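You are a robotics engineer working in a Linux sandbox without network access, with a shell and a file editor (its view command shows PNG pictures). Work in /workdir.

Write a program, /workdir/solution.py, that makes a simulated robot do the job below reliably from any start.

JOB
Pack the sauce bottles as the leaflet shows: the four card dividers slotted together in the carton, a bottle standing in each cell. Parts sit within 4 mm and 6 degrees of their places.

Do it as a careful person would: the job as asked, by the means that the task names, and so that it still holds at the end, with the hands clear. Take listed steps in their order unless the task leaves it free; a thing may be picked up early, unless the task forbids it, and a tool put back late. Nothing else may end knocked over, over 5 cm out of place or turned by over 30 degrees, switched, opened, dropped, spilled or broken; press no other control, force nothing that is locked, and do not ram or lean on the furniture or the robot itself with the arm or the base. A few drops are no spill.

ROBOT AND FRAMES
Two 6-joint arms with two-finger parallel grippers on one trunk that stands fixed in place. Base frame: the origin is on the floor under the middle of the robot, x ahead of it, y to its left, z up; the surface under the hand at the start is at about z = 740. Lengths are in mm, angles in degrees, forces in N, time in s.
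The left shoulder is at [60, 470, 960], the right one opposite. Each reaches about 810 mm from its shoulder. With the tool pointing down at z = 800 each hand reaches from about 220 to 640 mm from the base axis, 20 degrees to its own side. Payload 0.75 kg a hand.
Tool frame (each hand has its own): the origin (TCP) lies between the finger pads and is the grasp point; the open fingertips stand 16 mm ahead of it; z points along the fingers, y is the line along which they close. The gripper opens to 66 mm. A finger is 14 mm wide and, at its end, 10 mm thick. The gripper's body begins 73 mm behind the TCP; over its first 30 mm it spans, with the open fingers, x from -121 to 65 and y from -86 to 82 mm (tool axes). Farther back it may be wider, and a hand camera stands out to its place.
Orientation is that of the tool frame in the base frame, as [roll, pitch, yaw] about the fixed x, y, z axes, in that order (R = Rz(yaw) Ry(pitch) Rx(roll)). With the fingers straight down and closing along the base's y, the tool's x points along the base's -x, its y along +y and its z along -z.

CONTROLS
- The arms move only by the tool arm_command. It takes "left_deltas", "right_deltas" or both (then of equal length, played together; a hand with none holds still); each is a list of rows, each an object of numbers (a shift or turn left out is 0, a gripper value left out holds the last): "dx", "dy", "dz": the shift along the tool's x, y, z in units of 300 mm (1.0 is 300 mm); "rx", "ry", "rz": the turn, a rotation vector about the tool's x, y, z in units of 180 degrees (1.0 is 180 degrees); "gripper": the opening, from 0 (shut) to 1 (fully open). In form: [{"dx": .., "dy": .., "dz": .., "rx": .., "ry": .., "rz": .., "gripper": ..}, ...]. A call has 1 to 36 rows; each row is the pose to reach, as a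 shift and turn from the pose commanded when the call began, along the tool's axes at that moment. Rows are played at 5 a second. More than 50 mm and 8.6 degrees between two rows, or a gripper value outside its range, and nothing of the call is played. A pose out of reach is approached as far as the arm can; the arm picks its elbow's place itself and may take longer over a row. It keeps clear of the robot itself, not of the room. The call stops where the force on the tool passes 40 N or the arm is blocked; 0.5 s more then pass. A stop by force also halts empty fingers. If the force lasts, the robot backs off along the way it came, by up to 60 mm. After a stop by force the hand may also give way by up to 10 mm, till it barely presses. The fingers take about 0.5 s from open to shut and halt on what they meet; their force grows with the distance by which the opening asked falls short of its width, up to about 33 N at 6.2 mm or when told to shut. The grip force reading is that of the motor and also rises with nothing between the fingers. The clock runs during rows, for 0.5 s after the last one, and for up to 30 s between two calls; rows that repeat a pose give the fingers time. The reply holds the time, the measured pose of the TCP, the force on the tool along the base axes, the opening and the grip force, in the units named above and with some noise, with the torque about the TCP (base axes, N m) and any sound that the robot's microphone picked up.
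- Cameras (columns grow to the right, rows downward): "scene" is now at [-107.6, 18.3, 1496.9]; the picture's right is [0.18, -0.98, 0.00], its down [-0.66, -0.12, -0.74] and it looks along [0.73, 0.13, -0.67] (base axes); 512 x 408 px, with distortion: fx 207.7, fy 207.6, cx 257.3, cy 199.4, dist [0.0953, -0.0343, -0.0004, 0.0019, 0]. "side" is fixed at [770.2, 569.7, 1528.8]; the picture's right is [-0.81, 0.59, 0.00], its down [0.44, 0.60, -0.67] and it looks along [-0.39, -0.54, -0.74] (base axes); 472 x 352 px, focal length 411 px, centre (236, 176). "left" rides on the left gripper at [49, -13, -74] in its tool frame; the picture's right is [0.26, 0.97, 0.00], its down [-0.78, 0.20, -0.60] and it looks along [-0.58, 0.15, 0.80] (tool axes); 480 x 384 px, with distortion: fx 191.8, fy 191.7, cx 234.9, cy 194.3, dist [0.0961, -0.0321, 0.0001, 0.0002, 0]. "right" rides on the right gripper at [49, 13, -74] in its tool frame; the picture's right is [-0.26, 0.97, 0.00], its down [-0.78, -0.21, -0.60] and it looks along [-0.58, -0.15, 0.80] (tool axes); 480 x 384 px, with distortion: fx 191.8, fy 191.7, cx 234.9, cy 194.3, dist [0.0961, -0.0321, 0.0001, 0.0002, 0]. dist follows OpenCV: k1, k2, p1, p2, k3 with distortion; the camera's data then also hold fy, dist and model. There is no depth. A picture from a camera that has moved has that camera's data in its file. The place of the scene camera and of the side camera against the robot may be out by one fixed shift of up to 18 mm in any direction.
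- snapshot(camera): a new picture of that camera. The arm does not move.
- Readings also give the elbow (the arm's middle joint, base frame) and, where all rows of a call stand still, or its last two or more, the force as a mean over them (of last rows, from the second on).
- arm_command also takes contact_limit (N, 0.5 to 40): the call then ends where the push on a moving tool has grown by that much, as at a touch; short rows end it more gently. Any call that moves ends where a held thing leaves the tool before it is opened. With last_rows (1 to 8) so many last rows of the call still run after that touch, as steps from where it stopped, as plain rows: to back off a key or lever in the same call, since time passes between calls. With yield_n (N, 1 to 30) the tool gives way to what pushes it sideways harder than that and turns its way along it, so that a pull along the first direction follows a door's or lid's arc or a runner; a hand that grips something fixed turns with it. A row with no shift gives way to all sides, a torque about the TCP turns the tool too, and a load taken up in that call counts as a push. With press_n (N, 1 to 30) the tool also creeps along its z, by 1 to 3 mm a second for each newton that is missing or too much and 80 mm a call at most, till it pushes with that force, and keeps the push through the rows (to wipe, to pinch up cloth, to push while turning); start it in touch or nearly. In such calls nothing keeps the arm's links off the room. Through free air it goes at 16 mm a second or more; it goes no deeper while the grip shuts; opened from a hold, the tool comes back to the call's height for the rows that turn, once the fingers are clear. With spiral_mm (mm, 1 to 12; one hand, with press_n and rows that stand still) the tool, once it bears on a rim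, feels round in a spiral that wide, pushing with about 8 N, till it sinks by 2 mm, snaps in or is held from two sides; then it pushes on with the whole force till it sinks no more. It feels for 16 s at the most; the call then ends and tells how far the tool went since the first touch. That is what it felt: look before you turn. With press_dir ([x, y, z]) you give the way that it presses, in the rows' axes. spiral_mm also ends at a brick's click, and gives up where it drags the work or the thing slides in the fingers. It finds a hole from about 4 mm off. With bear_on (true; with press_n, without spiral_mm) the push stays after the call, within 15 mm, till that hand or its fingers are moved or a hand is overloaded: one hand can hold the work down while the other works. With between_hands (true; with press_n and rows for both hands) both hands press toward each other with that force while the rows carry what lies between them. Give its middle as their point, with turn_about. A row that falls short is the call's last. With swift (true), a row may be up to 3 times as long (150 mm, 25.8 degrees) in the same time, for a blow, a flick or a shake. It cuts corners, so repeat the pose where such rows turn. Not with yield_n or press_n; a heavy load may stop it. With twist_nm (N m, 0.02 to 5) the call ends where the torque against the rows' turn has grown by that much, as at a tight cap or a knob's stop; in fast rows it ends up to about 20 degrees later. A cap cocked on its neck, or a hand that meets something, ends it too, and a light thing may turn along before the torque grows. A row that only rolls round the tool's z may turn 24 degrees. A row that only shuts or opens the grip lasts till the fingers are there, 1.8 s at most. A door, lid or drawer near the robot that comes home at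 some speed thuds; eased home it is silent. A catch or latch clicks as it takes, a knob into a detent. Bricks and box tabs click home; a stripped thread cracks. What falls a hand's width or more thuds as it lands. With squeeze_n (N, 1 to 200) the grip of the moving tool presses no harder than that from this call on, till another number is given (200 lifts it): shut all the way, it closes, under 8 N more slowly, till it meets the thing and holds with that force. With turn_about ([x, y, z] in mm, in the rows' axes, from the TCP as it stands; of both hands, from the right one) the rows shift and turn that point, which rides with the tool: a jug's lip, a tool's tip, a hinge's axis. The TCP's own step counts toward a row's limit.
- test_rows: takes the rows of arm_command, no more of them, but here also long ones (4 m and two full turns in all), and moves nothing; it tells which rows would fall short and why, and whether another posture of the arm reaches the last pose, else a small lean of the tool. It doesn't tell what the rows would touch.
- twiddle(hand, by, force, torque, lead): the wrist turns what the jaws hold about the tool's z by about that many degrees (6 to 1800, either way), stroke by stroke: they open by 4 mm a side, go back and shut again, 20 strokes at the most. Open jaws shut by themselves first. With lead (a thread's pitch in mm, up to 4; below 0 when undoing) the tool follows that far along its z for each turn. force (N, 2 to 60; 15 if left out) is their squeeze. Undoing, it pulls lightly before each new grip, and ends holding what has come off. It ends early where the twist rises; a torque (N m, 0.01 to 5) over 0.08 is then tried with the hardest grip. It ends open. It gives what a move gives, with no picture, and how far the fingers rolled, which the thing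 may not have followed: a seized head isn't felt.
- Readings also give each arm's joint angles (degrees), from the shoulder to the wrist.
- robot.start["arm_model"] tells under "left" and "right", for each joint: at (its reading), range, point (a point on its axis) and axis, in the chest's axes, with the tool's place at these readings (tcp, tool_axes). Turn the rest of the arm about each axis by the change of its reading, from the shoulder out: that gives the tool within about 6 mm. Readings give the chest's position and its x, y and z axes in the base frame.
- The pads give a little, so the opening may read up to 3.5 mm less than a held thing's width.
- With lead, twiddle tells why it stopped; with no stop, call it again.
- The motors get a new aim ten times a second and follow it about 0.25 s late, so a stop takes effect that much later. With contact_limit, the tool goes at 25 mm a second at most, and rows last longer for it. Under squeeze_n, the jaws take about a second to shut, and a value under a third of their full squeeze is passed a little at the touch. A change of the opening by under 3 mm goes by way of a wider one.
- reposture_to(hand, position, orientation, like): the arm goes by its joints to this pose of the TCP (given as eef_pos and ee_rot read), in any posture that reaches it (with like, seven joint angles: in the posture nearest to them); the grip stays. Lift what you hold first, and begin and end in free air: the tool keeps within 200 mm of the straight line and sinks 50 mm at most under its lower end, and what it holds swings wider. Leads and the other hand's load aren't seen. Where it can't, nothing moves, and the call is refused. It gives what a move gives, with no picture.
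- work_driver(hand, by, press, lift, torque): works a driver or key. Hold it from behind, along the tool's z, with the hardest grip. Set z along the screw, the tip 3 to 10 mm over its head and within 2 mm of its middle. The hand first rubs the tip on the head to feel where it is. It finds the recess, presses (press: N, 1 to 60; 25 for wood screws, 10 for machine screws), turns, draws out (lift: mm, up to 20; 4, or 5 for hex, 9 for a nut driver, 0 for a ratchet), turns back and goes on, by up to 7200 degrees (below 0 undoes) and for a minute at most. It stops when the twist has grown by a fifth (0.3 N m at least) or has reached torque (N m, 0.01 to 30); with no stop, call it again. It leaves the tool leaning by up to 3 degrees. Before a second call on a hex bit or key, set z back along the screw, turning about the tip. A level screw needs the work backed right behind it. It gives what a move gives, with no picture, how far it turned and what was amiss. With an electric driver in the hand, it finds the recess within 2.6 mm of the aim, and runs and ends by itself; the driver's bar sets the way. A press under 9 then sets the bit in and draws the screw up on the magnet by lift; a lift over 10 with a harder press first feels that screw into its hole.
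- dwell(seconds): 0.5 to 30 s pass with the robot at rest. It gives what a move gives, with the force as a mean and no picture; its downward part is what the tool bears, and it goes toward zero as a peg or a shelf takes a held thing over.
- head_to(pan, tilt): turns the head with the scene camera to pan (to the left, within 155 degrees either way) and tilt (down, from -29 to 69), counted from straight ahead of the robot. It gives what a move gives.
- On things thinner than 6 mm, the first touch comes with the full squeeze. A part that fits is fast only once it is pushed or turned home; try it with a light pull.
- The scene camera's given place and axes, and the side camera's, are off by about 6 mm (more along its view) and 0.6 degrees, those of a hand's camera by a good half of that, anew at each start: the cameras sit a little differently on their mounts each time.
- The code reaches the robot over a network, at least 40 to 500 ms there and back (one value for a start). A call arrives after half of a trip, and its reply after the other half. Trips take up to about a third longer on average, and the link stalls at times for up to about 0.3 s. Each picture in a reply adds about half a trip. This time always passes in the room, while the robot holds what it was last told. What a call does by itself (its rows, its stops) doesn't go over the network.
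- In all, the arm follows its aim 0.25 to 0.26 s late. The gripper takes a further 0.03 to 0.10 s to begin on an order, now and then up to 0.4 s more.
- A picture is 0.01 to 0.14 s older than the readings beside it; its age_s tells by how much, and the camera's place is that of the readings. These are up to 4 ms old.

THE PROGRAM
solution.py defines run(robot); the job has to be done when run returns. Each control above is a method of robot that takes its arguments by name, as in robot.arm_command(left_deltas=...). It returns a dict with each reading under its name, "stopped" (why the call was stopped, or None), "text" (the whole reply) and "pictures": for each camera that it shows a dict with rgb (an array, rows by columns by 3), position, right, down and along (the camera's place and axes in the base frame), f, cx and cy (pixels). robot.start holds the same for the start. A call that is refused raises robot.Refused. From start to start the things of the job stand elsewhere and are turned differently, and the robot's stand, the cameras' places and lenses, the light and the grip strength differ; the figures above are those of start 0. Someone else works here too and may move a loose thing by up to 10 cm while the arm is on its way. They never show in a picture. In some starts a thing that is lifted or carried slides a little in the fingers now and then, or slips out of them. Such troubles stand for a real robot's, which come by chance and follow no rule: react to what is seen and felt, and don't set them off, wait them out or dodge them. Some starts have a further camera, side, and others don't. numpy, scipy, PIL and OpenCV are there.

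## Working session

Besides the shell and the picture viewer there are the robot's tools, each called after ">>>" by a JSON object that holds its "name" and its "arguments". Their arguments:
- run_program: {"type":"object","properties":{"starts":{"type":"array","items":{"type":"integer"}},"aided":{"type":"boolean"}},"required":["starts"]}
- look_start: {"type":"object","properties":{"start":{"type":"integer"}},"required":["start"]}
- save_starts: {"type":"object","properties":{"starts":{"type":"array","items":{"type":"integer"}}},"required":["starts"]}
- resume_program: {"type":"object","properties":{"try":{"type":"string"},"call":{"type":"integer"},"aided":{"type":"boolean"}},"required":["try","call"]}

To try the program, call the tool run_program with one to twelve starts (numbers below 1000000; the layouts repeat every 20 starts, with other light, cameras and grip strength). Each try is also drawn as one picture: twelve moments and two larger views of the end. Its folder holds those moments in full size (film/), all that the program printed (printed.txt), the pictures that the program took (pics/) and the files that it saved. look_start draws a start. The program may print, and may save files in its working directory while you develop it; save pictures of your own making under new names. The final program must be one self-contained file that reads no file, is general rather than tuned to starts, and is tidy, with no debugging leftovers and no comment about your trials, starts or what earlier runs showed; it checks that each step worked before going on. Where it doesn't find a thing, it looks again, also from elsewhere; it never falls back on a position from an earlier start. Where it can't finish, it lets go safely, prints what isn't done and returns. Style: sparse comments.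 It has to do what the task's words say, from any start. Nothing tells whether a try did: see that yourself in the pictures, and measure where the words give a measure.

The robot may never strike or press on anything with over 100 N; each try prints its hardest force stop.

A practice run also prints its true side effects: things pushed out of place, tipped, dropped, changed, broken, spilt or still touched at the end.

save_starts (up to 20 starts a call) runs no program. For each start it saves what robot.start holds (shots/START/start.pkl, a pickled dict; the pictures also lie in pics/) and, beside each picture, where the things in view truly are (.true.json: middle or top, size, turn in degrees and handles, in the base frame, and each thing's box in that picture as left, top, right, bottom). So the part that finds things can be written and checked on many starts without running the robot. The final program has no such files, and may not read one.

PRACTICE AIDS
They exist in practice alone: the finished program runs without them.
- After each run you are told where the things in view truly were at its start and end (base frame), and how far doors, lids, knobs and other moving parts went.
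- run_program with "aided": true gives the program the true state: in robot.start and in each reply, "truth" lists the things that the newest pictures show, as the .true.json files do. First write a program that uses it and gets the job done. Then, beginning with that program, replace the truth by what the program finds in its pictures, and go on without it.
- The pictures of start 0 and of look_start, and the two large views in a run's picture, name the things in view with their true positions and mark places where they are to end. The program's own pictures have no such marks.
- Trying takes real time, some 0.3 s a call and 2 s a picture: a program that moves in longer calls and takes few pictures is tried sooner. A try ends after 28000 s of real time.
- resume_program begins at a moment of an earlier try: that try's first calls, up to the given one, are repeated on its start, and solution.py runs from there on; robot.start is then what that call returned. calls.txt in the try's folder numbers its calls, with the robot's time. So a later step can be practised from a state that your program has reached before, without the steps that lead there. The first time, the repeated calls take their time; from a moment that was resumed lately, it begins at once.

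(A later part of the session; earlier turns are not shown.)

View /workdir/pics/all_side.png

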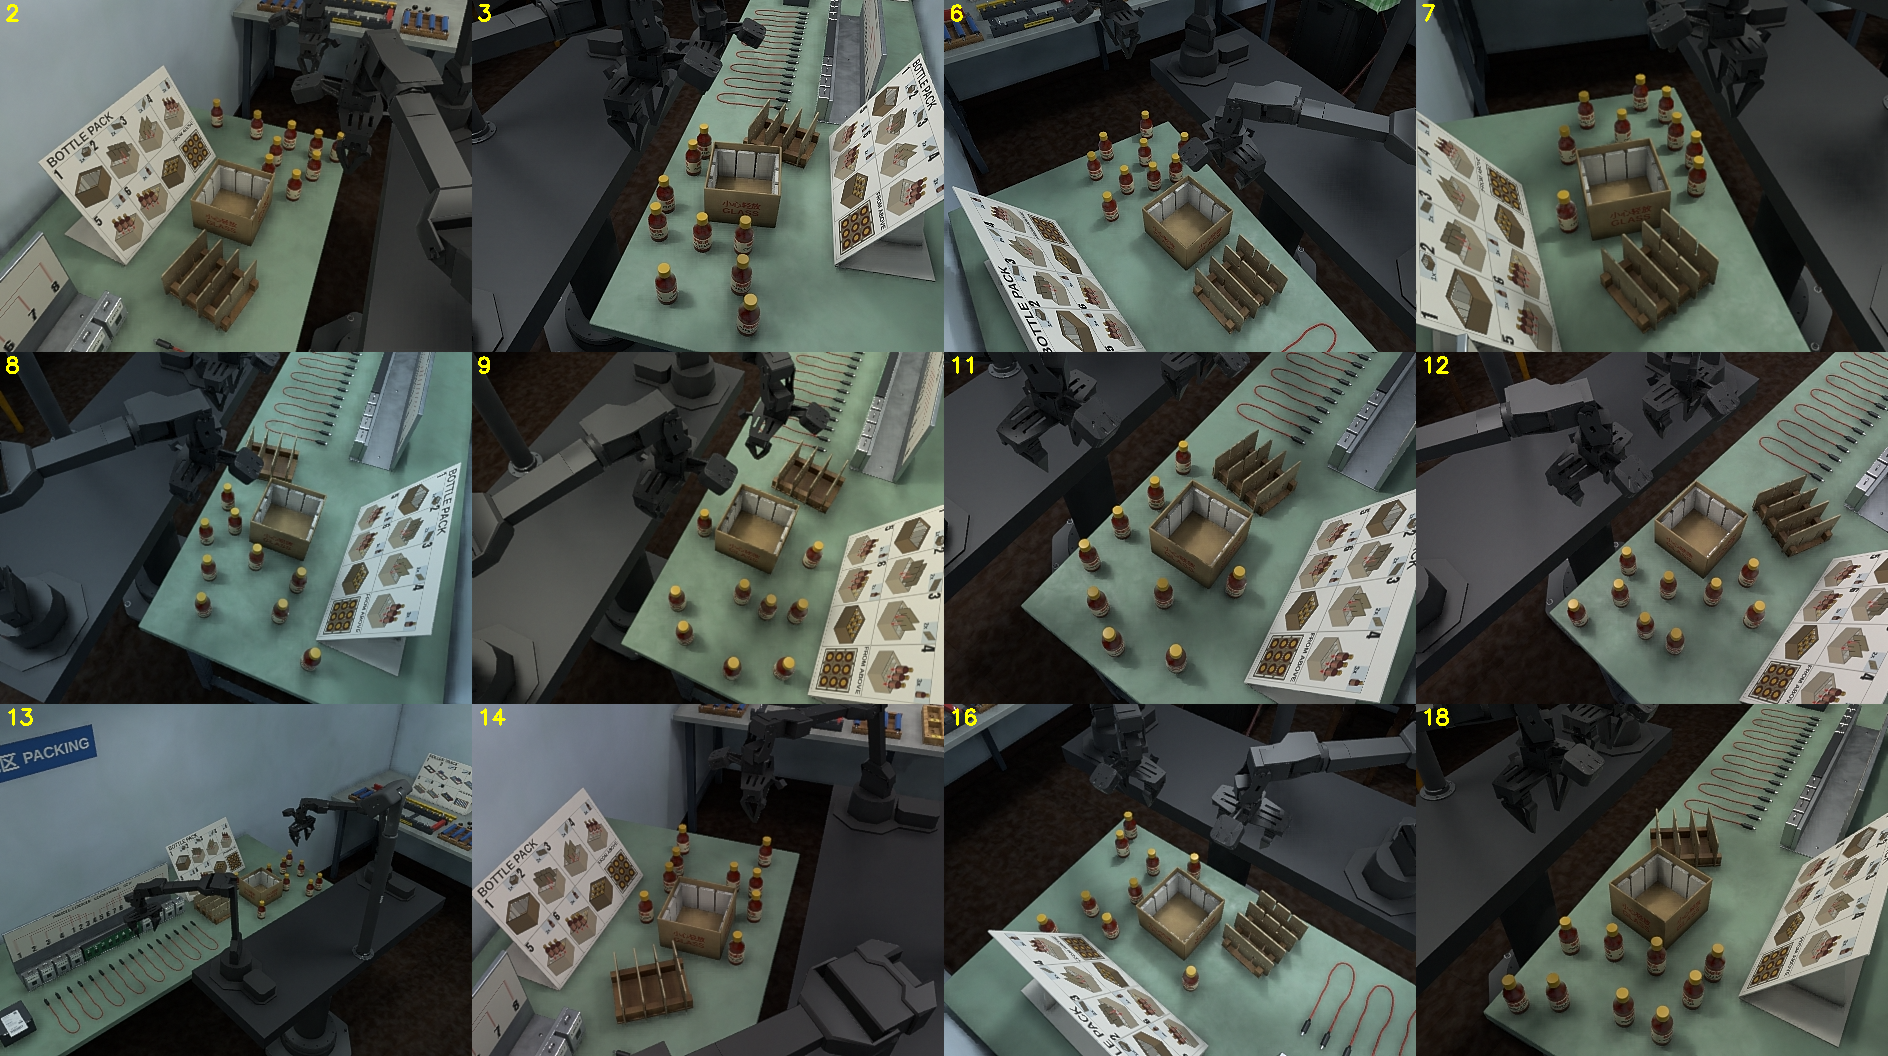

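View /workdir/pics/all_left.png

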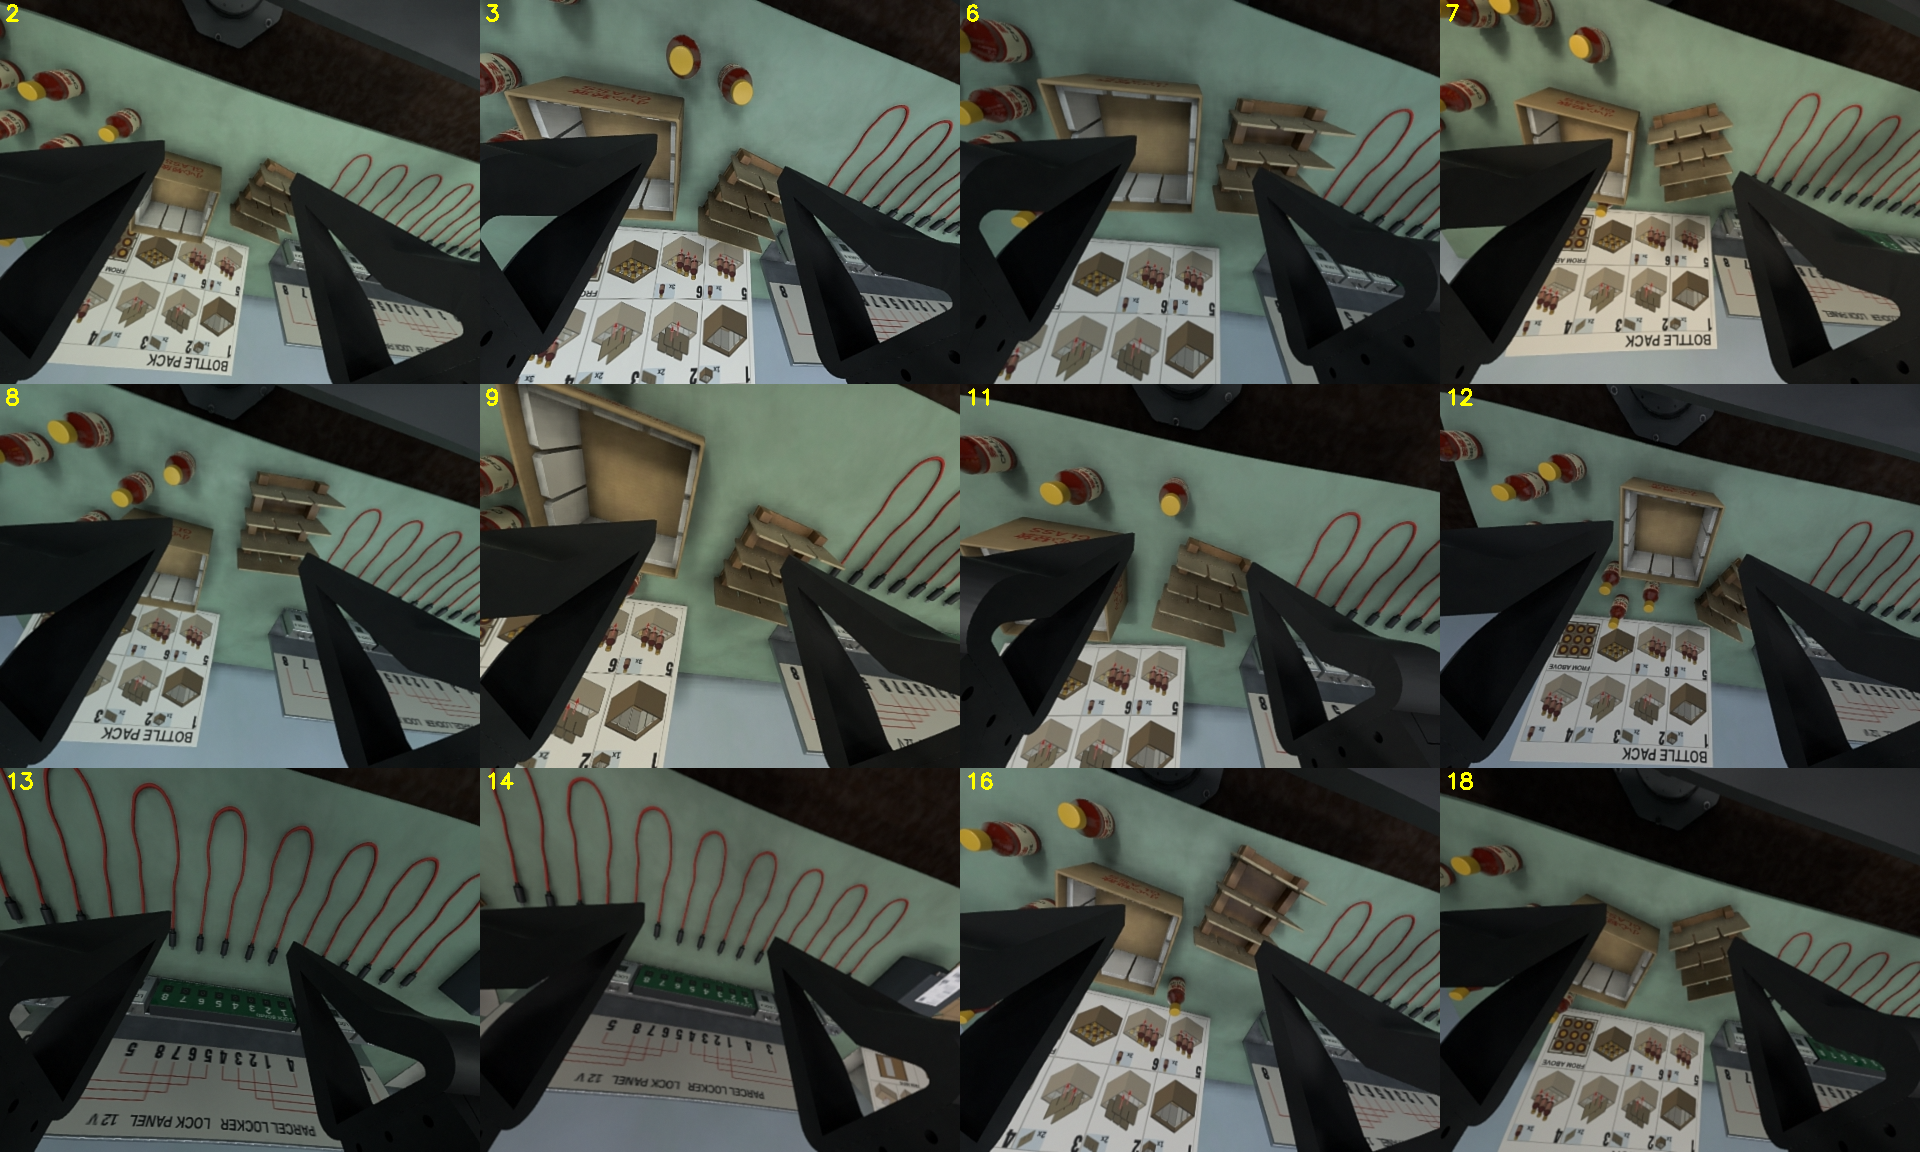

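```bash
mkdir -p /workdir/dev; cd /workdir; cat > dev/base.py <<'E'
import numpy as np, cv2, pickle
from scipy.spatial.transform import Rotation as Rot

def pose(R, p):
    T = np.eye(4); T[:3, :3] = R; T[:3, 3] = p
    return T
def rz(a): return Rot.from_euler('z', a, degrees=True).as_matrix()
def ry(a): return Rot.from_euler('y', a, degrees=True).as_matrix()
def rx(a): return Rot.from_euler('x', a, degrees=True).as_matrix()
DOWN = np.diag([-1., 1., -1.])
inv = np.linalg.inv
LOG = []
def keep(tag, r):
    LOG.append((tag, r))
def dump():
    pickle.dump(LOG, open('log.pkl', 'wb'))

class Arm:
    def __init__(s, robot, side):
        s.robot, s.side = robot, side
        s.r = robot.start
        s.cmd = s.read()
        s.grip = 1.0
    def read(s):
        return pose(Rot.from_euler('xyz', s.r[s.side + '_ee_rot'], degrees=True).as_matrix(), s.r[s.side + '_eef_pos'])
    def go(s, T, grip=None, step=40, ang=7, hold=0, **kw):
        if grip is not None: s.grip = grip
        D = inv(s.cmd) @ T
        rv = Rot.from_matrix(D[:3, :3]).as_rotvec(degrees=True)
        n = max(1, int(np.ceil(max(np.linalg.norm(D[:3, 3]) / step, np.linalg.norm(rv) / ang))))
        rows = []
        for i in list(range(1, n + 1)) + [n] * hold:
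            p, q = D[:3, 3] * i / n / 300, rv * i / n / 180
            rows.append(dict(dx=p[0], dy=p[1], dz=p[2], rx=q[0], ry=q[1], rz=q[2], gripper=s.grip))
        rows = [{k: float(v) for k, v in r.items()} for r in rows]
        s.r = s.robot.arm_command(**{s.side + '_deltas': rows}, **kw)
        s.cmd = T.copy()
        E = s.read()
        print(s.side, 't', s.r['time_s'], 'cmd', T[:3, 3].round(1), 'err', (E[:3, 3] - T[:3, 3]).round(1), Rot.from_matrix(E[:3, :3] @ T[:3, :3].T).as_rotvec(degrees=True).round(1), 'F', s.r[s.side + '_force'], 'gap', s.r[s.side + '_finger_gap'], s.r['stopped'], list(s.r.get('pictures', {})))
        return s.r
    def snap(s, tag):
        s.r = s.robot.snapshot(camera=s.side)
        keep(tag, s.r)
        return s.r
E
cat > dev/e1.py <<'E'
def run(robot):
    keep('start', robot.start)
    print(robot.start.get('truth'))
    L, R = Arm(robot, 'left'), Arm(robot, 'right')
    r = L.go(pose(DOWN, [400, 210, 1000])); print(r['text']); print(r.keys())
    r = L.snap('rack_far'); print(r['text']); print(r.keys())
    L.go(pose(rz(8) @ DOWN, [300, 195, 900])); L.snap('rack_a')
    L.go(pose(rz(8) @ ry(-25) @ DOWN, [290, 195, 860])); L.snap('rack_b')
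    L.go(pose(rz(8) @ DOWN, [400, 210, 920])); L.snap('rack_c')
    L.go(pose(rz(-82) @ DOWN, [400, 210, 920])); L.snap('rack_d')
    L.go(pose(rz(-82) @ DOWN, [336, 201, 860])); L.snap('rack_e')
    L.go(pose(rz(-82) @ DOWN, [336, 201, 930]))
    L.go(pose(rz(-79) @ DOWN, [417, 15, 930])); L.snap('box_a')
    L.go(pose(rz(-79) @ DOWN, [417, 15, 880])); L.snap('box_b')
    L.go(pose(rz(-79) @ ry(35) @ DOWN, [417, 15, 900])); L.snap('box_c')
    L.go(pose(rz(11) @ DOWN, [417, 15, 930])); L.snap('box_d')
    L.go(pose(rz(11) @ DOWN, [417, 15, 880])); L.snap('box_e')
    L.go(pose(rz(-15) @ ry(-20) @ DOWN, [520, 100, 1000])); L.snap('leaf_a')
    L.go(pose(rz(-15) @ ry(-20) @ DOWN, [590, 100, 1000])); L.snap('leaf_b')
    L.go(pose(DOWN, [300, 450, 1000]))
    R.go(pose(DOWN, [300, -450, 1000]))
    r = robot.head_to(pan=0, tilt=45); print(r['text']); keep('head', r)
    keep('scene', robot.snapshot(camera='scene'))
    dump()
E
cat dev/base.py dev/e1.py > solution.py
```

```text
(no output)
```

>>> {"name": "run_program", "arguments": {"starts": [6], "aided": true}}

```text
start 6: the program ran to its end; ended at 32 s after 31 calls; force stops 1, the hardest at 46 N; side effects: lock lead8 is still touched; picture: runs/003_start6/film.png
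truly, at the start (base frame, mm): bottle carton middle [417.0, 15.0, 792.0], turned -79.0 degrees; card divider middle [336.0, 201.0, 786.0], turned -82.0 degrees; card divider middle [380.0, 206.0, 786.0], turned -82.0 degrees; card divider middle [425.0, 212.0, 786.0], turned -82.0 degrees; card divider middle [469.0, 218.0, 786.0], turned -82.0 degrees; sauce bottle middle [414.0, -162.0, 788.0], turned 97.0 degrees; sauce bottle middle [391.0, -256.0, 788.0], turned 144.0 degrees; sauce bottle middle [477.0, -340.0, 788.0], turned -92.0 degrees; sauce bottle middle [538.0, -286.0, 788.0], turned -111.0 degrees; sauce bottle middle [330.0, -359.0, 788.0], turned -174.0 degrees; sauce bottle middle [561.0, -134.0, 788.0], turned -96.0 degrees; sauce bottle middle [346.0, -155.0, 788.0], turned -180.0 degrees; sauce bottle middle [280.0, -215.0, 788.0], turned 40.0 degrees; sauce bottle middle [484.0, -191.0, 788.0], turned 40.0 degrees; divider holder middle [402.0, 209.0, 755.0], turned -82.0 degrees; lock lead middle [368.0, 394.0, 743.0]
truly, at the end (base frame, mm): bottle carton middle [417.0, 15.0, 792.0], turned -79.0 degrees; card divider middle [336.0, 201.0, 786.0], turned -82.0 degrees; card divider middle [380.0, 206.0, 786.0], turned -82.0 degrees; card divider middle [425.0, 212.0, 786.0], turned -82.0 degrees; card divider middle [469.0, 218.0, 786.0], turned -82.0 degrees; sauce bottle middle [414.0, -162.0, 788.0], turned 97.0 degrees; sauce bottle middle [391.0, -256.0, 788.0], turned 144.0 degrees; sauce bottle middle [477.0, -340.0, 788.0], turned -92.0 degrees; sauce bottle middle [538.0, -286.0, 788.0], turned -111.0 degrees; sauce bottle middle [330.0, -359.0, 788.0], turned -174.0 degrees; sauce bottle middle [561.0, -134.0, 788.0], turned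 -96.0 degrees; sauce bottle middle [346.0, -155.0, 788.0], turned -180.0 degrees; sauce bottle middle [280.0, -215.0, 788.0], turned 40.0 degrees; sauce bottle middle [484.0, -191.0, 788.0], turned 40.0 degrees; lock lead middle [366.0, 396.0, 743.0]; lock lead middle [368.0, 490.0, 743.0]
 [6.7, -5.1, -1.8] gap 66.1 None []
left t 4.9 cmd [290. 195. 860.] err [ 3.2 -1.6  4.8] [-1.  -0.5  0.1] F [0.2, -0.2, 2.9] gap 66.1 None []
left t 6.5 cmd [400. 210. 920.] err [-2.5  1.2  0.9] [-0.4 -0.2 -0.1] F [-5.5, 4.2, -0.7] gap 66.1 None []
left t 10.0 cmd [400. 210. 920.] err [-1.3  0.   1.3] [-0.5  0.   0.5] F [-2.7, 1.5, -0.2] gap 66.1 None []
left t 11.4 cmd [336. 201. 860.] err [ 2.8 -0.1 -2.2] [0.1 0.4 0. ] F [5.6, -5.4, -3.0] gap 66.1 None []
left t 12.7 cmd [336. 201. 930.] err [-0.4  2.6 -7.6] [0.4 0.7 0.1] F [0.5, 0.2, -4.6] gap 66.1 None []
left t 14.8 cmd [417.  15. 930.] err [1.3 1.2 2.9] [ 0.1 -0.2 -0.3] F [-8.0, 9.9, -2.5] gap 66.1 None []
left t 16.0 cmd [417.  15. 880.] err [  0.4   2.5 -10.9] [ 1.1  0.6 -0.3] F [13.3, -15.0, -1.6] gap 66.1 None []
left t 17.3 cmd [417.  15. 900.] err [  0.9   3.1 -15.6] [-29.4  -5.6  -0.1] F [-3.8, 6.7, -0.3] gap 66.1 None []
left t 20.9 cmd [417.  15. 930.] err [ -5.8  15.3 -28.4] [-28.8  -5.2  -0.5] F [8.1, -7.0, -2.5] gap 66.1 None []
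left t 22.2 cmd [417.  15. 880.] err [  1.5  -3.1 -12.1] [-29.   -5.7  -0.2] F [-6.0, 7.0, 0.8] gap 66.1 None []
left t 24.1 cmd [ 520.  100. 1000.] err [ -7.3  42.6 -70.5] [-29.1  -4.6   0.6] F [8.1, -5.4, -1.2] gap 66.1 None []
left t 25.3 cmd [ 590.  100. 1000.] err [-12.6  43.6 -57.6] [-29.5  -5.2   0.1] F [-7.6, 4.4, -0.1] gap 66.1 None []
left t 28.8 cmd [ 300.  450. 1000.] err [  34.3  -43.1 -225.5] [-33.2 -11.   -5.5] F [-4.3, -1.0, 8.9] gap 65.1 stopped in row 12 (left hand): the force on the tool passed its limit at 46 N (the readings are from after the stop); the commanded pose is now the measured one []
right t 30.3 cmd [ 300. -450. 1000.] err [1.9 2.6 0.7] [ 0. -0. -0.] F [4.5, 1.0, 1.9] gap 66.2 None []
time_s: 31.6
left_eef_pos: [334.6, 408.0, 773.5]
left_ee_rot: [-147.5, 12.0, 177.9]
left_force: [0.5, 0.0, 2.8]
left_wrist_torque: [-0.03, 0.04, -0.12]
left_finger_gap: 60.0
left_finger_force: 0.0
left_joint angles: [-10.8, 19.3, 0.0, 142.7, 69.7, 36.8, -80.7]
left_elbow: [214.4, 500.0, 1223.4]
right_eef_pos: [301.3, -447.5, 999.2]
right_ee_rot: [179.9, -0.1, 179.9]
right_force: [5.8, 1.9, 1.8]
right_wrist_torque: [-0.05, 0.1, -0.08]
right_finger_gap: 66.2
right_finger_force: 0.0
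right_joint angles: [5.2, -20.8, 0.0, 122.8, 0.2, 78.1, 5.2]
right_elbow: [10.3, -473.4, 1259.1]
chest position: [-0.0, -0.0, 959.9]
chest axes: [[1.0, 0.0, 0.0001], [0.0, 1.0, 0.0001], [-0.0001, -0.0001, 1.0]]
head pan, tilt: [0.1, 44.9]
stops so far: 1, the hardest at 46 N
```

```bash
cd /workdir; ls runs/003_start6 runs/003_start6/pics | head -50; cut -c1-400 runs/003_start6/printed.txt | head -60; cat runs/003_start6/calls.txt | cut -c1-200 | head -40
```

```text
runs/003_start6:
calls.txt
film
film.png
log.pkl
pics
printed.txt
solution.py

runs/003_start6/pics:
000_left.json
000_left.png
000_right.json
000_right.png
000_scene.json
000_scene.png
000_side.json
000_side.png
002_left.json
002_left.png
004_left.json
004_left.png
006_left.json
006_left.png
009_left.json
009_left.png
011_left.json
011_left.png
014_left.json
014_left.png
017_left.json
017_left.png
019_left.json
019_left.png
022_left.json
022_left.png
024_left.json
024_left.png
026_left.json
026_left.png
029_left.json
029_left.png
031_left.json
031_left.png
036_scene.json
036_scene.png
[{'name': 'bottle carton', 'centre': [417.0, 15.0, 792.0], 'size': [157.0, 157.0, 104.0], 'yaw': -79.0, 'tilt': 0, 'foot_top_z': [740.0, 844.0]}, {'name': 'card divider', 'centre': [336.0, 201.0, 786.0], 'size': [146.0, 3.0, 80.0], 'yaw': -82.0, 'tilt': 0, 'foot_top_z': [746.0, 826.0]}, {'name': 'card divider', 'centre': [380.0, 206.0, 786.0], 'size': [146.0, 3.0, 80.0], 'yaw': -82.0, 'tilt': 0, '
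left t 1.4 cmd [ 400.  210. 1000.] err [ 0.1 -3.3 -3.9] [0.1 0.3 0.3] F [7.7, -5.6, 1.2] gap 66.1 None []
time_s: 1.4
left_eef_pos: [400.1, 206.7, 996.1]
left_ee_rot: [179.9, -0.3, -179.7]
left_force: [7.7, -5.6, 1.2]
left_wrist_torque: [0.06, 0.05, 0.12]
left_finger_gap: 66.1
left_finger_force: 0.1
left_joint angles: [37.7, 14.7, 0.0, 82.8, 0.2, 82.8, 37.9]
left_elbow: [166.9, 385.5, 1233.0]
right_eef_pos: [380.2, -353.4, 1077.1]
right_ee_rot: [-179.7, -1.0, -179.9]
right_force: [-0.6, 0.1, 0.2]
right_wrist_torque: [-0.02, 0.03, 0.01]
right_finger_gap: 66.2
right_finger_force: 0.0
right_joint angles: [20.0, -2.8, 0.0, 90.1, 0.1, 93.8, 19.8]
right_elbow: [101.5, -456.0, 1264.8]
left joints allow a turn about the tool's z of: [210.0, -130.0]
chest position: [0.1, 0.1, 959.9]
chest axes: [[1.0, 0.0, 0.0], [0.0, 1.0, 0.0], [0.0, 0.0, 1.0]]
head pan, tilt: [-5.9, 60.4]
dict_keys(['stopped', 'text', 'time_s', 'left_eef_pos', 'left_ee_rot', 'left_force', 'left_wrist_torque', 'left_finger_gap', 'left_finger_force', 'left_joint angles', 'left_elbow', 'right_eef_pos', 'right_ee_rot', 'right_force', 'right_wrist_torque', 'right_finger_gap', 'right_finger_force', 'right_joint angles', 'right_elbow', "left joints allow a turn about the tool's z of", 'chest position', 'c
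taken
dict_keys(['stopped', 'text', 'taken', 'truth', 'pictures'])
left t 3.1 cmd [300. 195. 900.] err [ 1.2 -0.2 -2.1] [-0.1  0.4 -0.3] F [6.7, -5.1, -1.8] gap 66.1 None []
left t 4.9 cmd [290. 195. 860.] err [ 3.2 -1.6  4.8] [-1.  -0.5  0.1] F [0.2, -0.2, 2.9] gap 66.1 None []
left t 6.5 cmd [400. 210. 920.] err [-2.5  1.2  0.9] [-0.4 -0.2 -0.1] F [-5.5, 4.2, -0.7] gap 66.1 None []
left t 10.0 cmd [400. 210. 920.] err [-1.3  0.   1.3] [-0.5  0.   0.5] F [-2.7, 1.5, -0.2] gap 66.1 None []
left t 11.4 cmd [336. 201. 860.] err [ 2.8 -0.1 -2.2] [0.1 0.4 0. ] F [5.6, -5.4, -3.0] gap 66.1 None []
left t 12.7 cmd [336. 201. 930.] err [-0.4  2.6 -7.6] [0.4 0.7 0.1] F [0.5, 0.2, -4.6] gap 66.1 None []
left t 14.8 cmd [417.  15. 930.] err [1.3 1.2 2.9] [ 0.1 -0.2 -0.3] F [-8.0, 9.9, -2.5] gap 66.1 None []
left t 16.0 cmd [417.  15. 880.] err [  0.4   2.5 -10.9] [ 1.1  0.6 -0.3] F [13.3, -15.0, -1.6] gap 66.1 None []
left t 17.3 cmd [417.  15. 900.] err [  0.9   3.1 -15.6] [-29.4  -5.6  -0.1] F [-3.8, 6.7, -0.3] gap 66.1 None []
left t 20.9 cmd [417.  15. 930.] err [ -5.8  15.3 -28.4] [-28.8  -5.2  -0.5] F [8.1, -7.0, -2.5] gap 66.1 None []
left t 22.2 cmd [417.  15. 880.] err [  1.5  -3.1 -12.1] [-29.   -5.7  -0.2] F [-6.0, 7.0, 0.8] gap 66.1 None []
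left t 24.1 cmd [ 520.  100. 1000.] err [ -7.3  42.6 -70.5] [-29.1  -4.6   0.6] F [8.1, -5.4, -1.2] gap 66.1 None []
left t 25.3 cmd [ 590.  100. 1000.] err [-12.6  43.6 -57.6] [-29.5  -5.2   0.1] F [-7.6, 4.4, -0.1] gap 66.1 None []
left t 28.8 cmd [ 300.  450. 1000.] err [  34.3  -43.1 -225.5] [-33.2 -11.   -5.5] F [-4.3, -1.0, 8.9] gap 65.1 stopped in row 12 (left hand): the force on the tool passed its limit at 46 N (the readings are from after the stop); the commanded pose is now the measured one []
right t 30.3 cmd [ 300. -450. 1000.] err [1.9 2.6 0.7] [ 0. -0. -0.] F [4.5, 1.0, 1.9] gap 66.2 None []
time_s: 31.6
left_eef_pos: [334.6, 408.0, 773.5]
left_ee_rot: [-147.5, 12.0, 177.9]
left_force: [0.5, 0.0, 2.8]
left_wrist_torque: [-0.03, 0.04, -0.12]
left_finger_gap: 60.0
left_finger_force: 0.0
left_joint angles: [-10.8, 19.3, 0.0, 142.7, 69.7, 36.8, -80.7]
left_elbow: [214.4, 500.0, 1223.4]
right_eef_pos: [301.3, -447.5, 999.2]
right_ee_rot: [179.9, -0.1, 179.9]
right_force: [5.8, 1.9, 1.8]
right_wrist_torque: [-0.05, 0.1, -0.08]
right_finger_gap: 66.2
right_finger_force: 0.0
right_joint angles: [5.2, -20.8, 0.0, 122.8, 0.2, 78.1, 5.2]
right_elbow: [10.3, -473.4, 1259.1]
chest position: [-0.0, -0.0, 959.9]
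chest axes: [[1.0, 0.0, 0.0001], [0.0, 1.0, 0.0001], [-0.0001, -0.0001, 1.0]]
1 1.4 s arm_command
2 1.6 s snapshot
3 3.1 s arm_command
4 3.2 s snapshot
5 4.9 s arm_command
6 5.0 s snapshot
7 6.5 s arm_command
8 6.7 s snapshot
9 10.0 s arm_command
10 10.1 s snapshot
11 11.4 s arm_command
12 11.6 s snapshot
13 12.7 s arm_command
14 14.8 s arm_command
15 14.9 s snapshot
16 16.0 s arm_command
17 16.2 s snapshot
18 17.3 s arm_command
19 17.4 s snapshot
20 20.9 s arm_command
21 21.1 s snapshot
22 22.2 s arm_command
23 22.3 s snapshot
24 24.1 s arm_command
25 24.2 s snapshot
26 25.3 s arm_command
27 25.4 s snapshot
28 28.8 s arm_command
29 30.3 s arm_command
30 31.6 s head_to
31 31.8 s snapshot
```

```bash
cd /workdir; cat > dev/show.py <<'E'
import sys,pickle,cv2,numpy as np
def grid(ims,cols,labels=None,scale=1):
    out=[]
    for i,im in enumerate(ims):
        im=np.ascontiguousarray(im)
        if scale!=1: im=cv2.resize(im,None,fx=scale,fy=scale,interpolation=cv2.INTER_CUBIC)
        if labels: cv2.putText(im,str(labels[i]),(4,16),0,0.55,(0,255,255),1,cv2.LINE_AA)
        out.append(im)
    h=max(i.shape[0] for i in out); w=max(i.shape[1] for i in out)
    out=[cv2.copyMakeBorder(i,0,h-i.shape[0],0,w-i.shape[1],0) for i in out]
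    while len(out)%cols: out.append(np.zeros_like(out[0]))
    return np.vstack([np.hstack(out[i:i+cols]) for i in range(0,len(out),cols)])
if __name__=='__main__':
    log=pickle.load(open(sys.argv[1]+'/log.pkl','rb'))
    cols=int(sys.argv[2]); scale=float(sys.argv[3]); tags=sys.argv[4:]
    ims=[];lab=[]
    for t,r in log:
        if t in tags:
            for c,p in r['pictures'].items():
                im=(255*(p['rgb'][...,::-1]/255.)**0.7).astype(np.uint8)
                ims.append(im);lab.append(t)
    cv2.imwrite('/workdir/pics/v.png',grid(ims,cols,lab,scale))
E
python3 dev/show.py runs/003_start6 3 1.2 rack_a rack_b rack_c rack_d rack_e box_a box_b box_d box_e
```

```text
(no output)
```

View /workdir/pics/v.png

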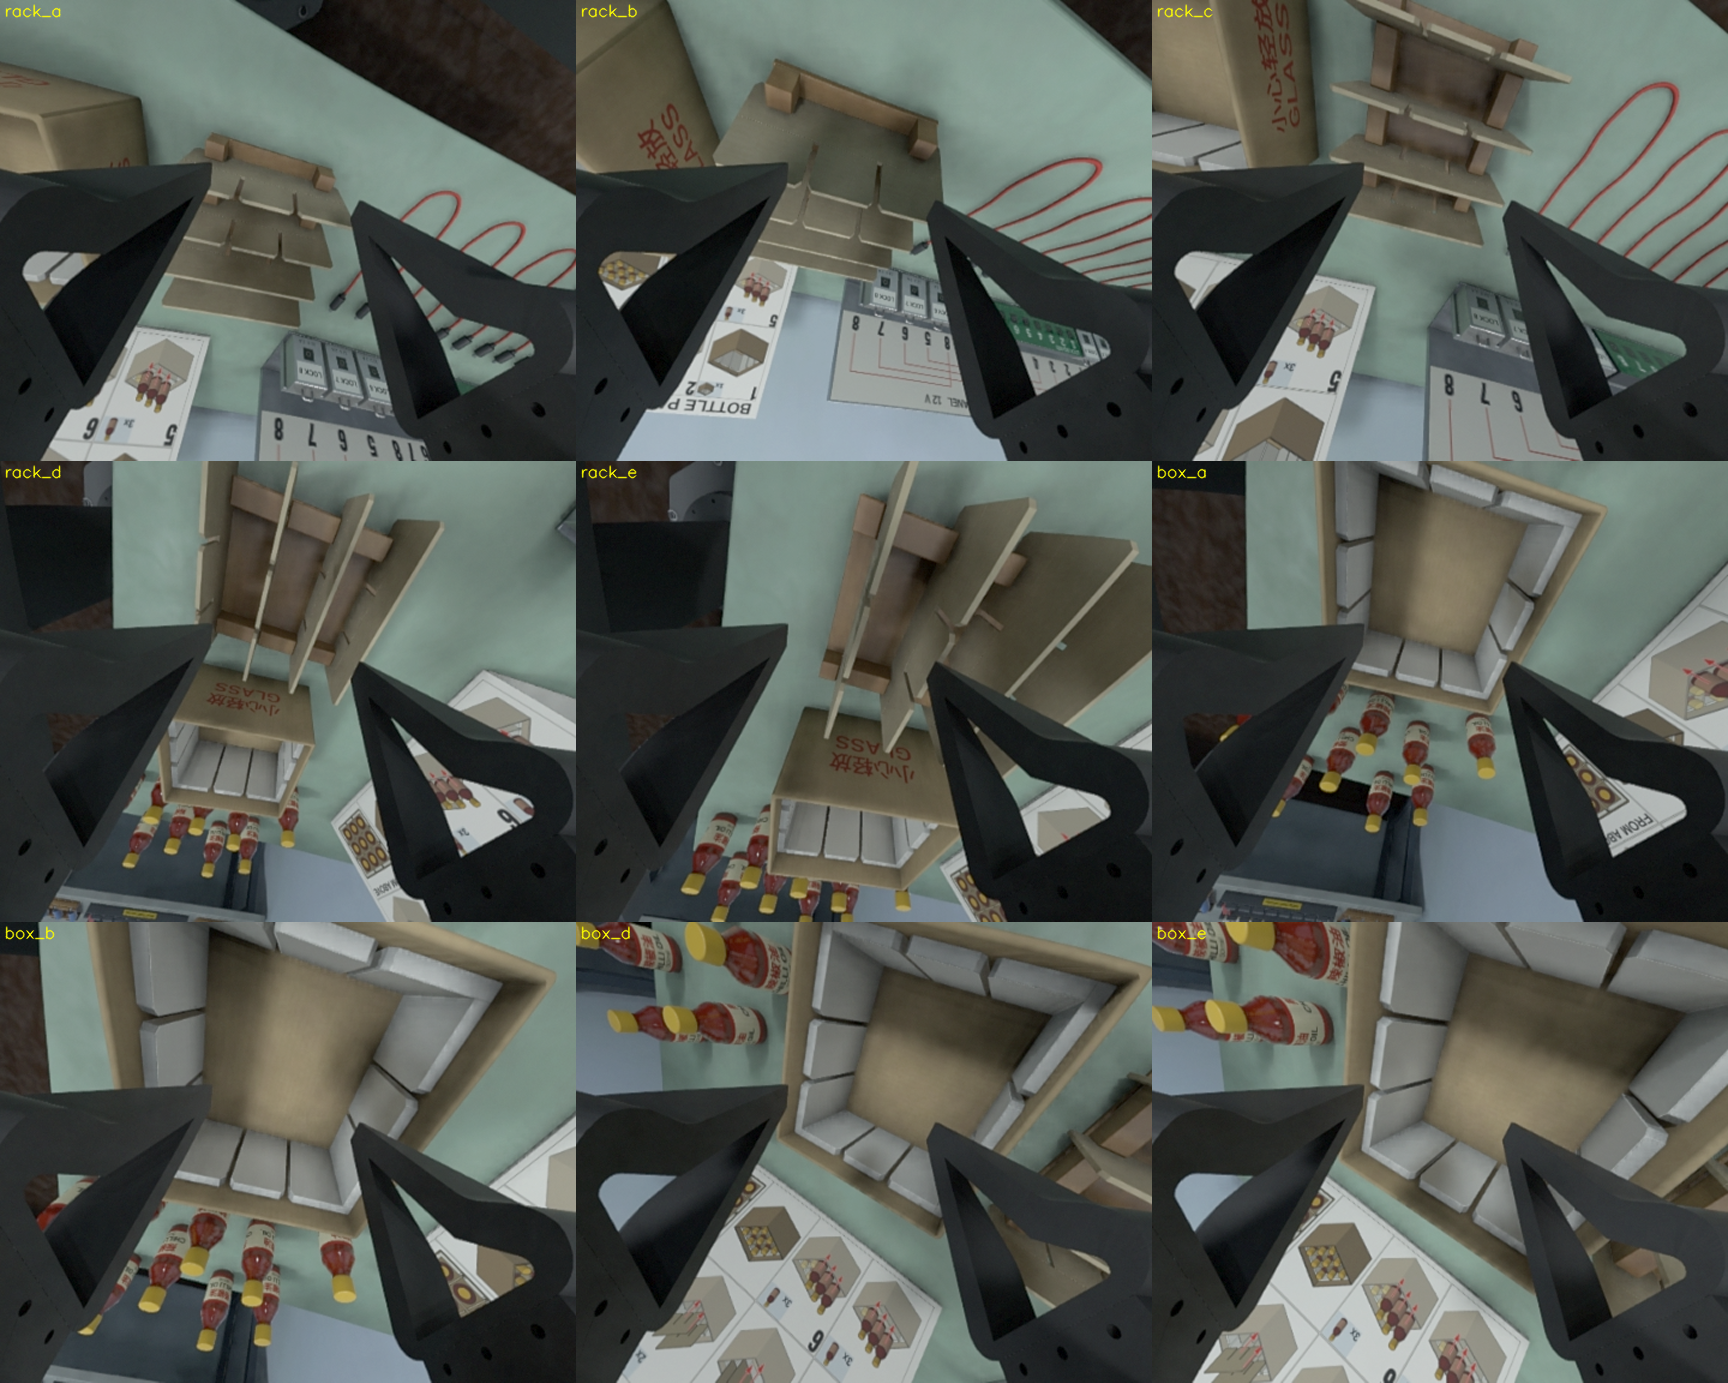

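```bash
cd /workdir; python3 dev/show.py runs/003_start6 2 1.0 leaf_a leaf_b; python3 - <<'E'
import pickle,cv2,numpy as np
log=dict(pickle.load(open('/workdir/runs/003_start6/log.pkl','rb')))
print(log['box_c'].keys(), log['box_c']['taken'])
E
```

```text
dict_keys(['stopped', 'text', 'taken', 'truth', 'pictures']) 
```

View /workdir/pics/v.png

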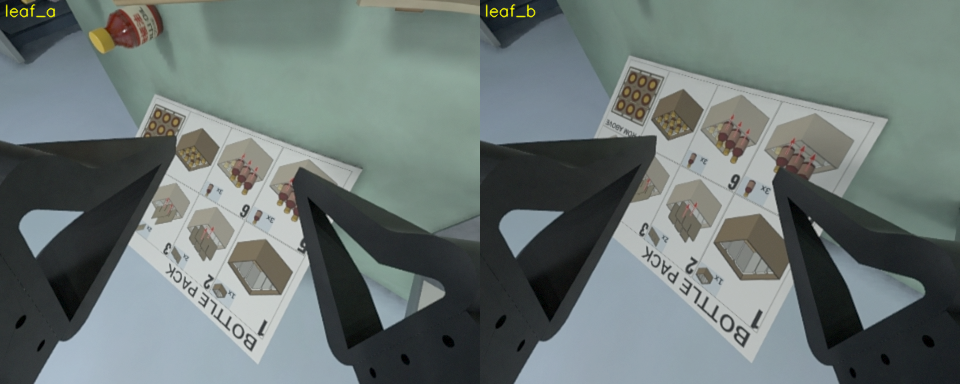

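```bash
cd /workdir; cat >> dev/base.py <<'E'

class Kin:
    def __init__(s, start, side):
        m = start['arm_model'][side]
        s.idx = [i for i, r in enumerate(m['range']) if r[1] > r[0]]
        chest = np.array(start['chest position'])
        s.q0 = np.array(m['at'])[s.idx]
        s.range = np.array(m['range'])[s.idx]
        s.axis = np.array(m['axis'])[s.idx]; s.axis /= np.linalg.norm(s.axis, axis=1)[:, None]
        s.point = np.array(m['point'])[s.idx] + chest
        s.T0 = pose(Rot.from_matrix(np.array(m['tool_axes']).T).as_matrix(), np.array(m['tcp']) + chest)
    def fk(s, q):
        T = np.eye(4); ax = []; pt = []
        for a, p, d in zip(s.axis, s.point, np.radians(q - s.q0)):
            ax.append(T[:3, :3] @ a); pt.append(T[:3, :3] @ p + T[:3, 3])
            R = cv2.Rodrigues(a * d)[0]
            T = T @ pose(R, p - R @ p)
        T = T @ s.T0
        ax, pt = np.array(ax), np.array(pt)
        return T, np.vstack([np.radians(np.cross(ax, T[:3, 3] - pt).T), ax.T])
    def ik(s, T, q):
        q = np.array(q, float)
        for _ in range(60):
            F, J = s.fk(q)
            e = np.r_[T[:3, 3] - F[:3, 3], Rot.from_matrix(T[:3, :3] @ F[:3, :3].T).as_rotvec(degrees=True)]
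            if np.abs(e).max() < 1e-3: return q
            d = np.linalg.solve(J.T @ J + 1e-4 * np.eye(6), J.T @ e)
            q += d * min(1, 15 / np.abs(d).max())
        return None
E
cat > /tmp/b.py <<'E'
exec(open('/workdir/dev/base.py').read())
np.set_printoptions(precision=2,suppress=True,linewidth=150)
for s in [2,6,9,13]:
    d=pickle.load(open(f'/workdir/shots/{s}/start.pkl','rb'))
    for side in ['left','right']:
        T=pose(Rot.from_euler('xyz',d[side+'_ee_rot'],degrees=True).as_matrix(),d[side+'_eef_pos'])
        p=d['pictures'][side]; C=pose(np.c_[p['right'],p['down'],p['along']],p['position'])
        M=inv(T)@C
        print(s,side,M[:3,3],Rot.from_matrix(M[:3,:3]).as_euler('xyz',degrees=True),p['f'],p['cx'],p['cy'],p['dist'])
d=pickle.load(open(f'/workdir/shots/6/start.pkl','rb'))
K=Kin(d,'left'); print(K.q0,K.range)
for yaw,pit,p in [(-79,35,[417,15,900]),(-79,20,[417,15,900]),(-79,-20,[417,15,900]),(0,20,[417,15,900]),(0,-20,[600,100,950]),(0,-30,[650,100,950]),(0,0,[500,-94,900]),(0,0,[500,-94,830]),(-90,0,[520,-120,900]),(0,0,[620,-141,900]),(0,0,[555,201,900])]:
    print(yaw,pit,p,K.ik(pose(rz(yaw)@ry(pit)@DOWN,p),K.q0))
K=Kin(d,'right')
for yaw,pit,p in [(0,0,[708,-320,900]),(0,0,[708,-320,830]),(0,0,[555,201,830]),(0,0,[579,52,900]),(0,0,[579,52,830]),(0,0,[317,164,900]),(0,0,[460,140,900]),(0,0,[570,60,940]),(0,0,[280,-350,900])]:
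    print(yaw,pit,p,K.ik(pose(rz(yaw)@ry(pit)@DOWN,p),K.q0))
E
python3 /tmp/b.py
```

```text
2 left [ 48.42 -12.82 -73.88] [-36.63  -0.02  75.14] 191.8 234.9 194.3 [ 0.1  -0.03  0.    0.    0.  ]
2 right [ 48.38  13.09 -73.83] [-36.71   0.01 104.78] 191.8 234.9 194.3 [ 0.1  -0.03  0.    0.    0.  ]
6 left [ 48.56 -12.96 -73.77] [-36.72  -0.03  75.16] 191.8 234.9 194.3 [ 0.1  -0.03  0.    0.    0.  ]
6 right [ 49.18  12.6  -74.12] [-36.67   0.01 104.81] 191.8 234.9 194.3 [ 0.1  -0.03  0.    0.    0.  ]
9 left [ 48.21 -12.88 -73.9 ] [-36.65   0.04  75.03] 191.8 234.9 194.3 [ 0.1  -0.03  0.    0.    0.  ]
9 right [ 48.28  13.01 -74.06] [-36.6    0.06 104.78] 191.8 234.9 194.3 [ 0.1  -0.03  0.    0.    0.  ]
13 left [ 48.51 -13.08 -73.82] [-36.68   0.04  75.26] 191.8 234.9 194.3 [ 0.1  -0.03  0.    0.    0.  ]
13 right [ 48.76  12.62 -73.91] [-36.67   0.01 104.89] 191.8 234.9 194.3 [ 0.1  -0.03  0.    0.    0.  ]
[54.47 29.08 63.09  0.06 89.11 54.11] [[-175.  175.]
 [-104.   70.]
 [   2.  178.]
 [-175.  175.]
 [-105.  126.]
 [-175.  175.]]
-79 35 [417, 15, 900] None
-79 20 [417, 15, 900] None
-79 -20 [417, 15, 900] [ 48.46  37.06  67.54  11.73  58.58 -35.24]
0 20 [417, 15, 900] None
0 -20 [600, 100, 950] None
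0 -30 [650, 100, 950] None
0 0 [500, -94, 900] None
0 0 [500, -94, 830] None
-90 0 [520, -120, 900] None
0 0 [620, -141, 900] None
0 0 [555, 201, 900] [28.53 48.38 44.47  0.02 87.19 28.48]
0 0 [708, -320, 900] None
0 0 [708, -320, 830] None
0 0 [555, 201, 830] None
0 0 [579, 52, 900] None
0 0 [579, 52, 830] None
0 0 [317, 164, 900] None
0 0 [460, 140, 900] None
0 0 [570, 60, 940] None
0 0 [280, -350, 900] [ 28.59 -11.1  134.71   0.03  56.44  28.53]
```

View /workdir/runs/003_start6/film.png

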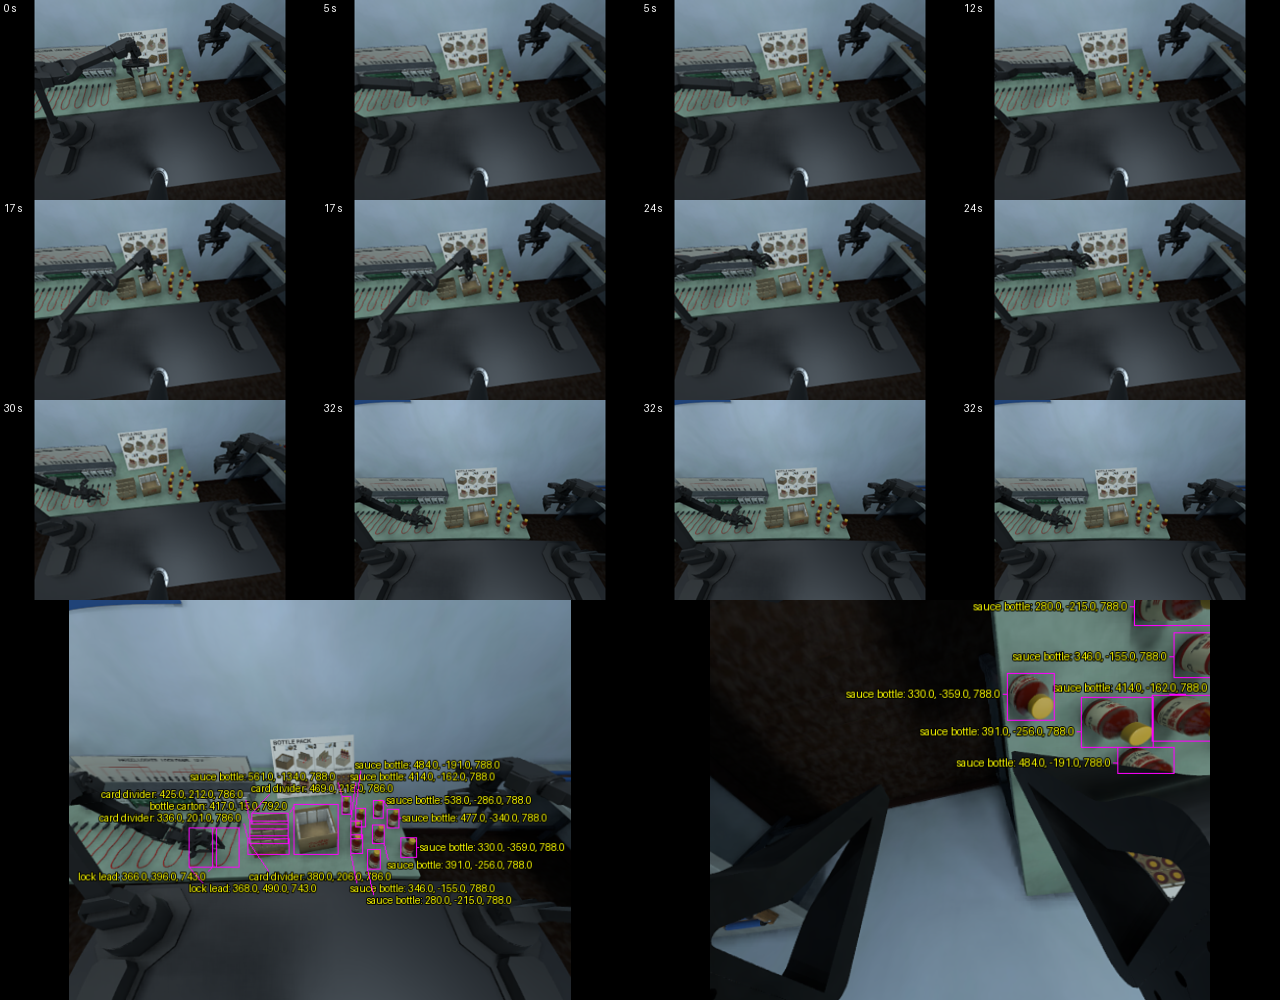

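```bash
cd /workdir; cat >> dev/base.py <<'E'

class Cam:
    def __init__(s, p):
        s.rgb = p['rgb']
        U, _, V = np.linalg.svd(np.c_[p['right'], p['down'], p['along']])
        s.T = pose(U @ V, p['position'])
        s.f = np.array([p['f'], p.get('fy', p['f'])]); s.c = np.array([p['cx'], p['cy']])
        s.k = np.array(p.get('dist', np.zeros(5)), float)
        s.K = np.array([[s.f[0], 0, s.c[0]], [0, s.f[1], s.c[1]], [0, 0, 1]])
    def pix(s, X):
        z = np.maximum(X[..., 2], 1e-3)
        x, y = X[..., 0] / z, X[..., 1] / z
        r2 = np.minimum(x * x + y * y, 3.0)
        k1, k2, p1, p2, k3 = s.k
        g = 1 + r2 * (k1 + r2 * (k2 + r2 * k3))
        u = x * g + 2 * p1 * x * y + p2 * (r2 + 2 * x * x)
        v = y * g + p1 * (r2 + 2 * y * y) + 2 * p2 * x * y
        return np.stack([u, v], -1) * s.f + s.c
    def proj(s, P, T=None):
        T = s.T if T is None else T
        return s.pix((np.asarray(P, float) - T[:3, 3]) @ T[:3, :3])
    def rays(s, uv):
        uv = np.asarray(uv, float).reshape(-1, 1, 2)
        n = cv2.undistortPointsIter(uv, s.K, s.k, None, None, (3, 30, 1e-6))[:, 0]
        return np.c_[n, np.ones(len(n))]
    def onz(s, uv, z, T=None):
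        T = s.T if T is None else T
        d = s.rays(uv) @ T[:3, :3].T
        return T[:3, 3] + d * ((z - T[2, 3]) / d[:, 2])[:, None]
E
python3 - <<'E'
exec(open('/workdir/dev/base.py').read())
log=dict(pickle.load(open('/workdir/runs/003_start6/log.pkl','rb')))
c=Cam(log['scene']['pictures']['scene'])
print(c.onz([[206,200],[292,195]],740))
d=c.rays([[204,139],[290,136]])@c.T[:3,:3].T
for z in (950,1000): print(c.onz([[204,139],[290,136]],z))
E
```

```text
[[ 640.84835178  269.26708325  740.        ]
 [ 679.28355317 -185.18272386  740.        ]]
[[ 890.21617099  285.30337277  950.        ]
 [ 924.4162964  -176.55402025  950.        ]]
[[ 798.10699056  258.99843337 1000.        ]
 [ 829.15386819 -160.27575912 1000.        ]]
```

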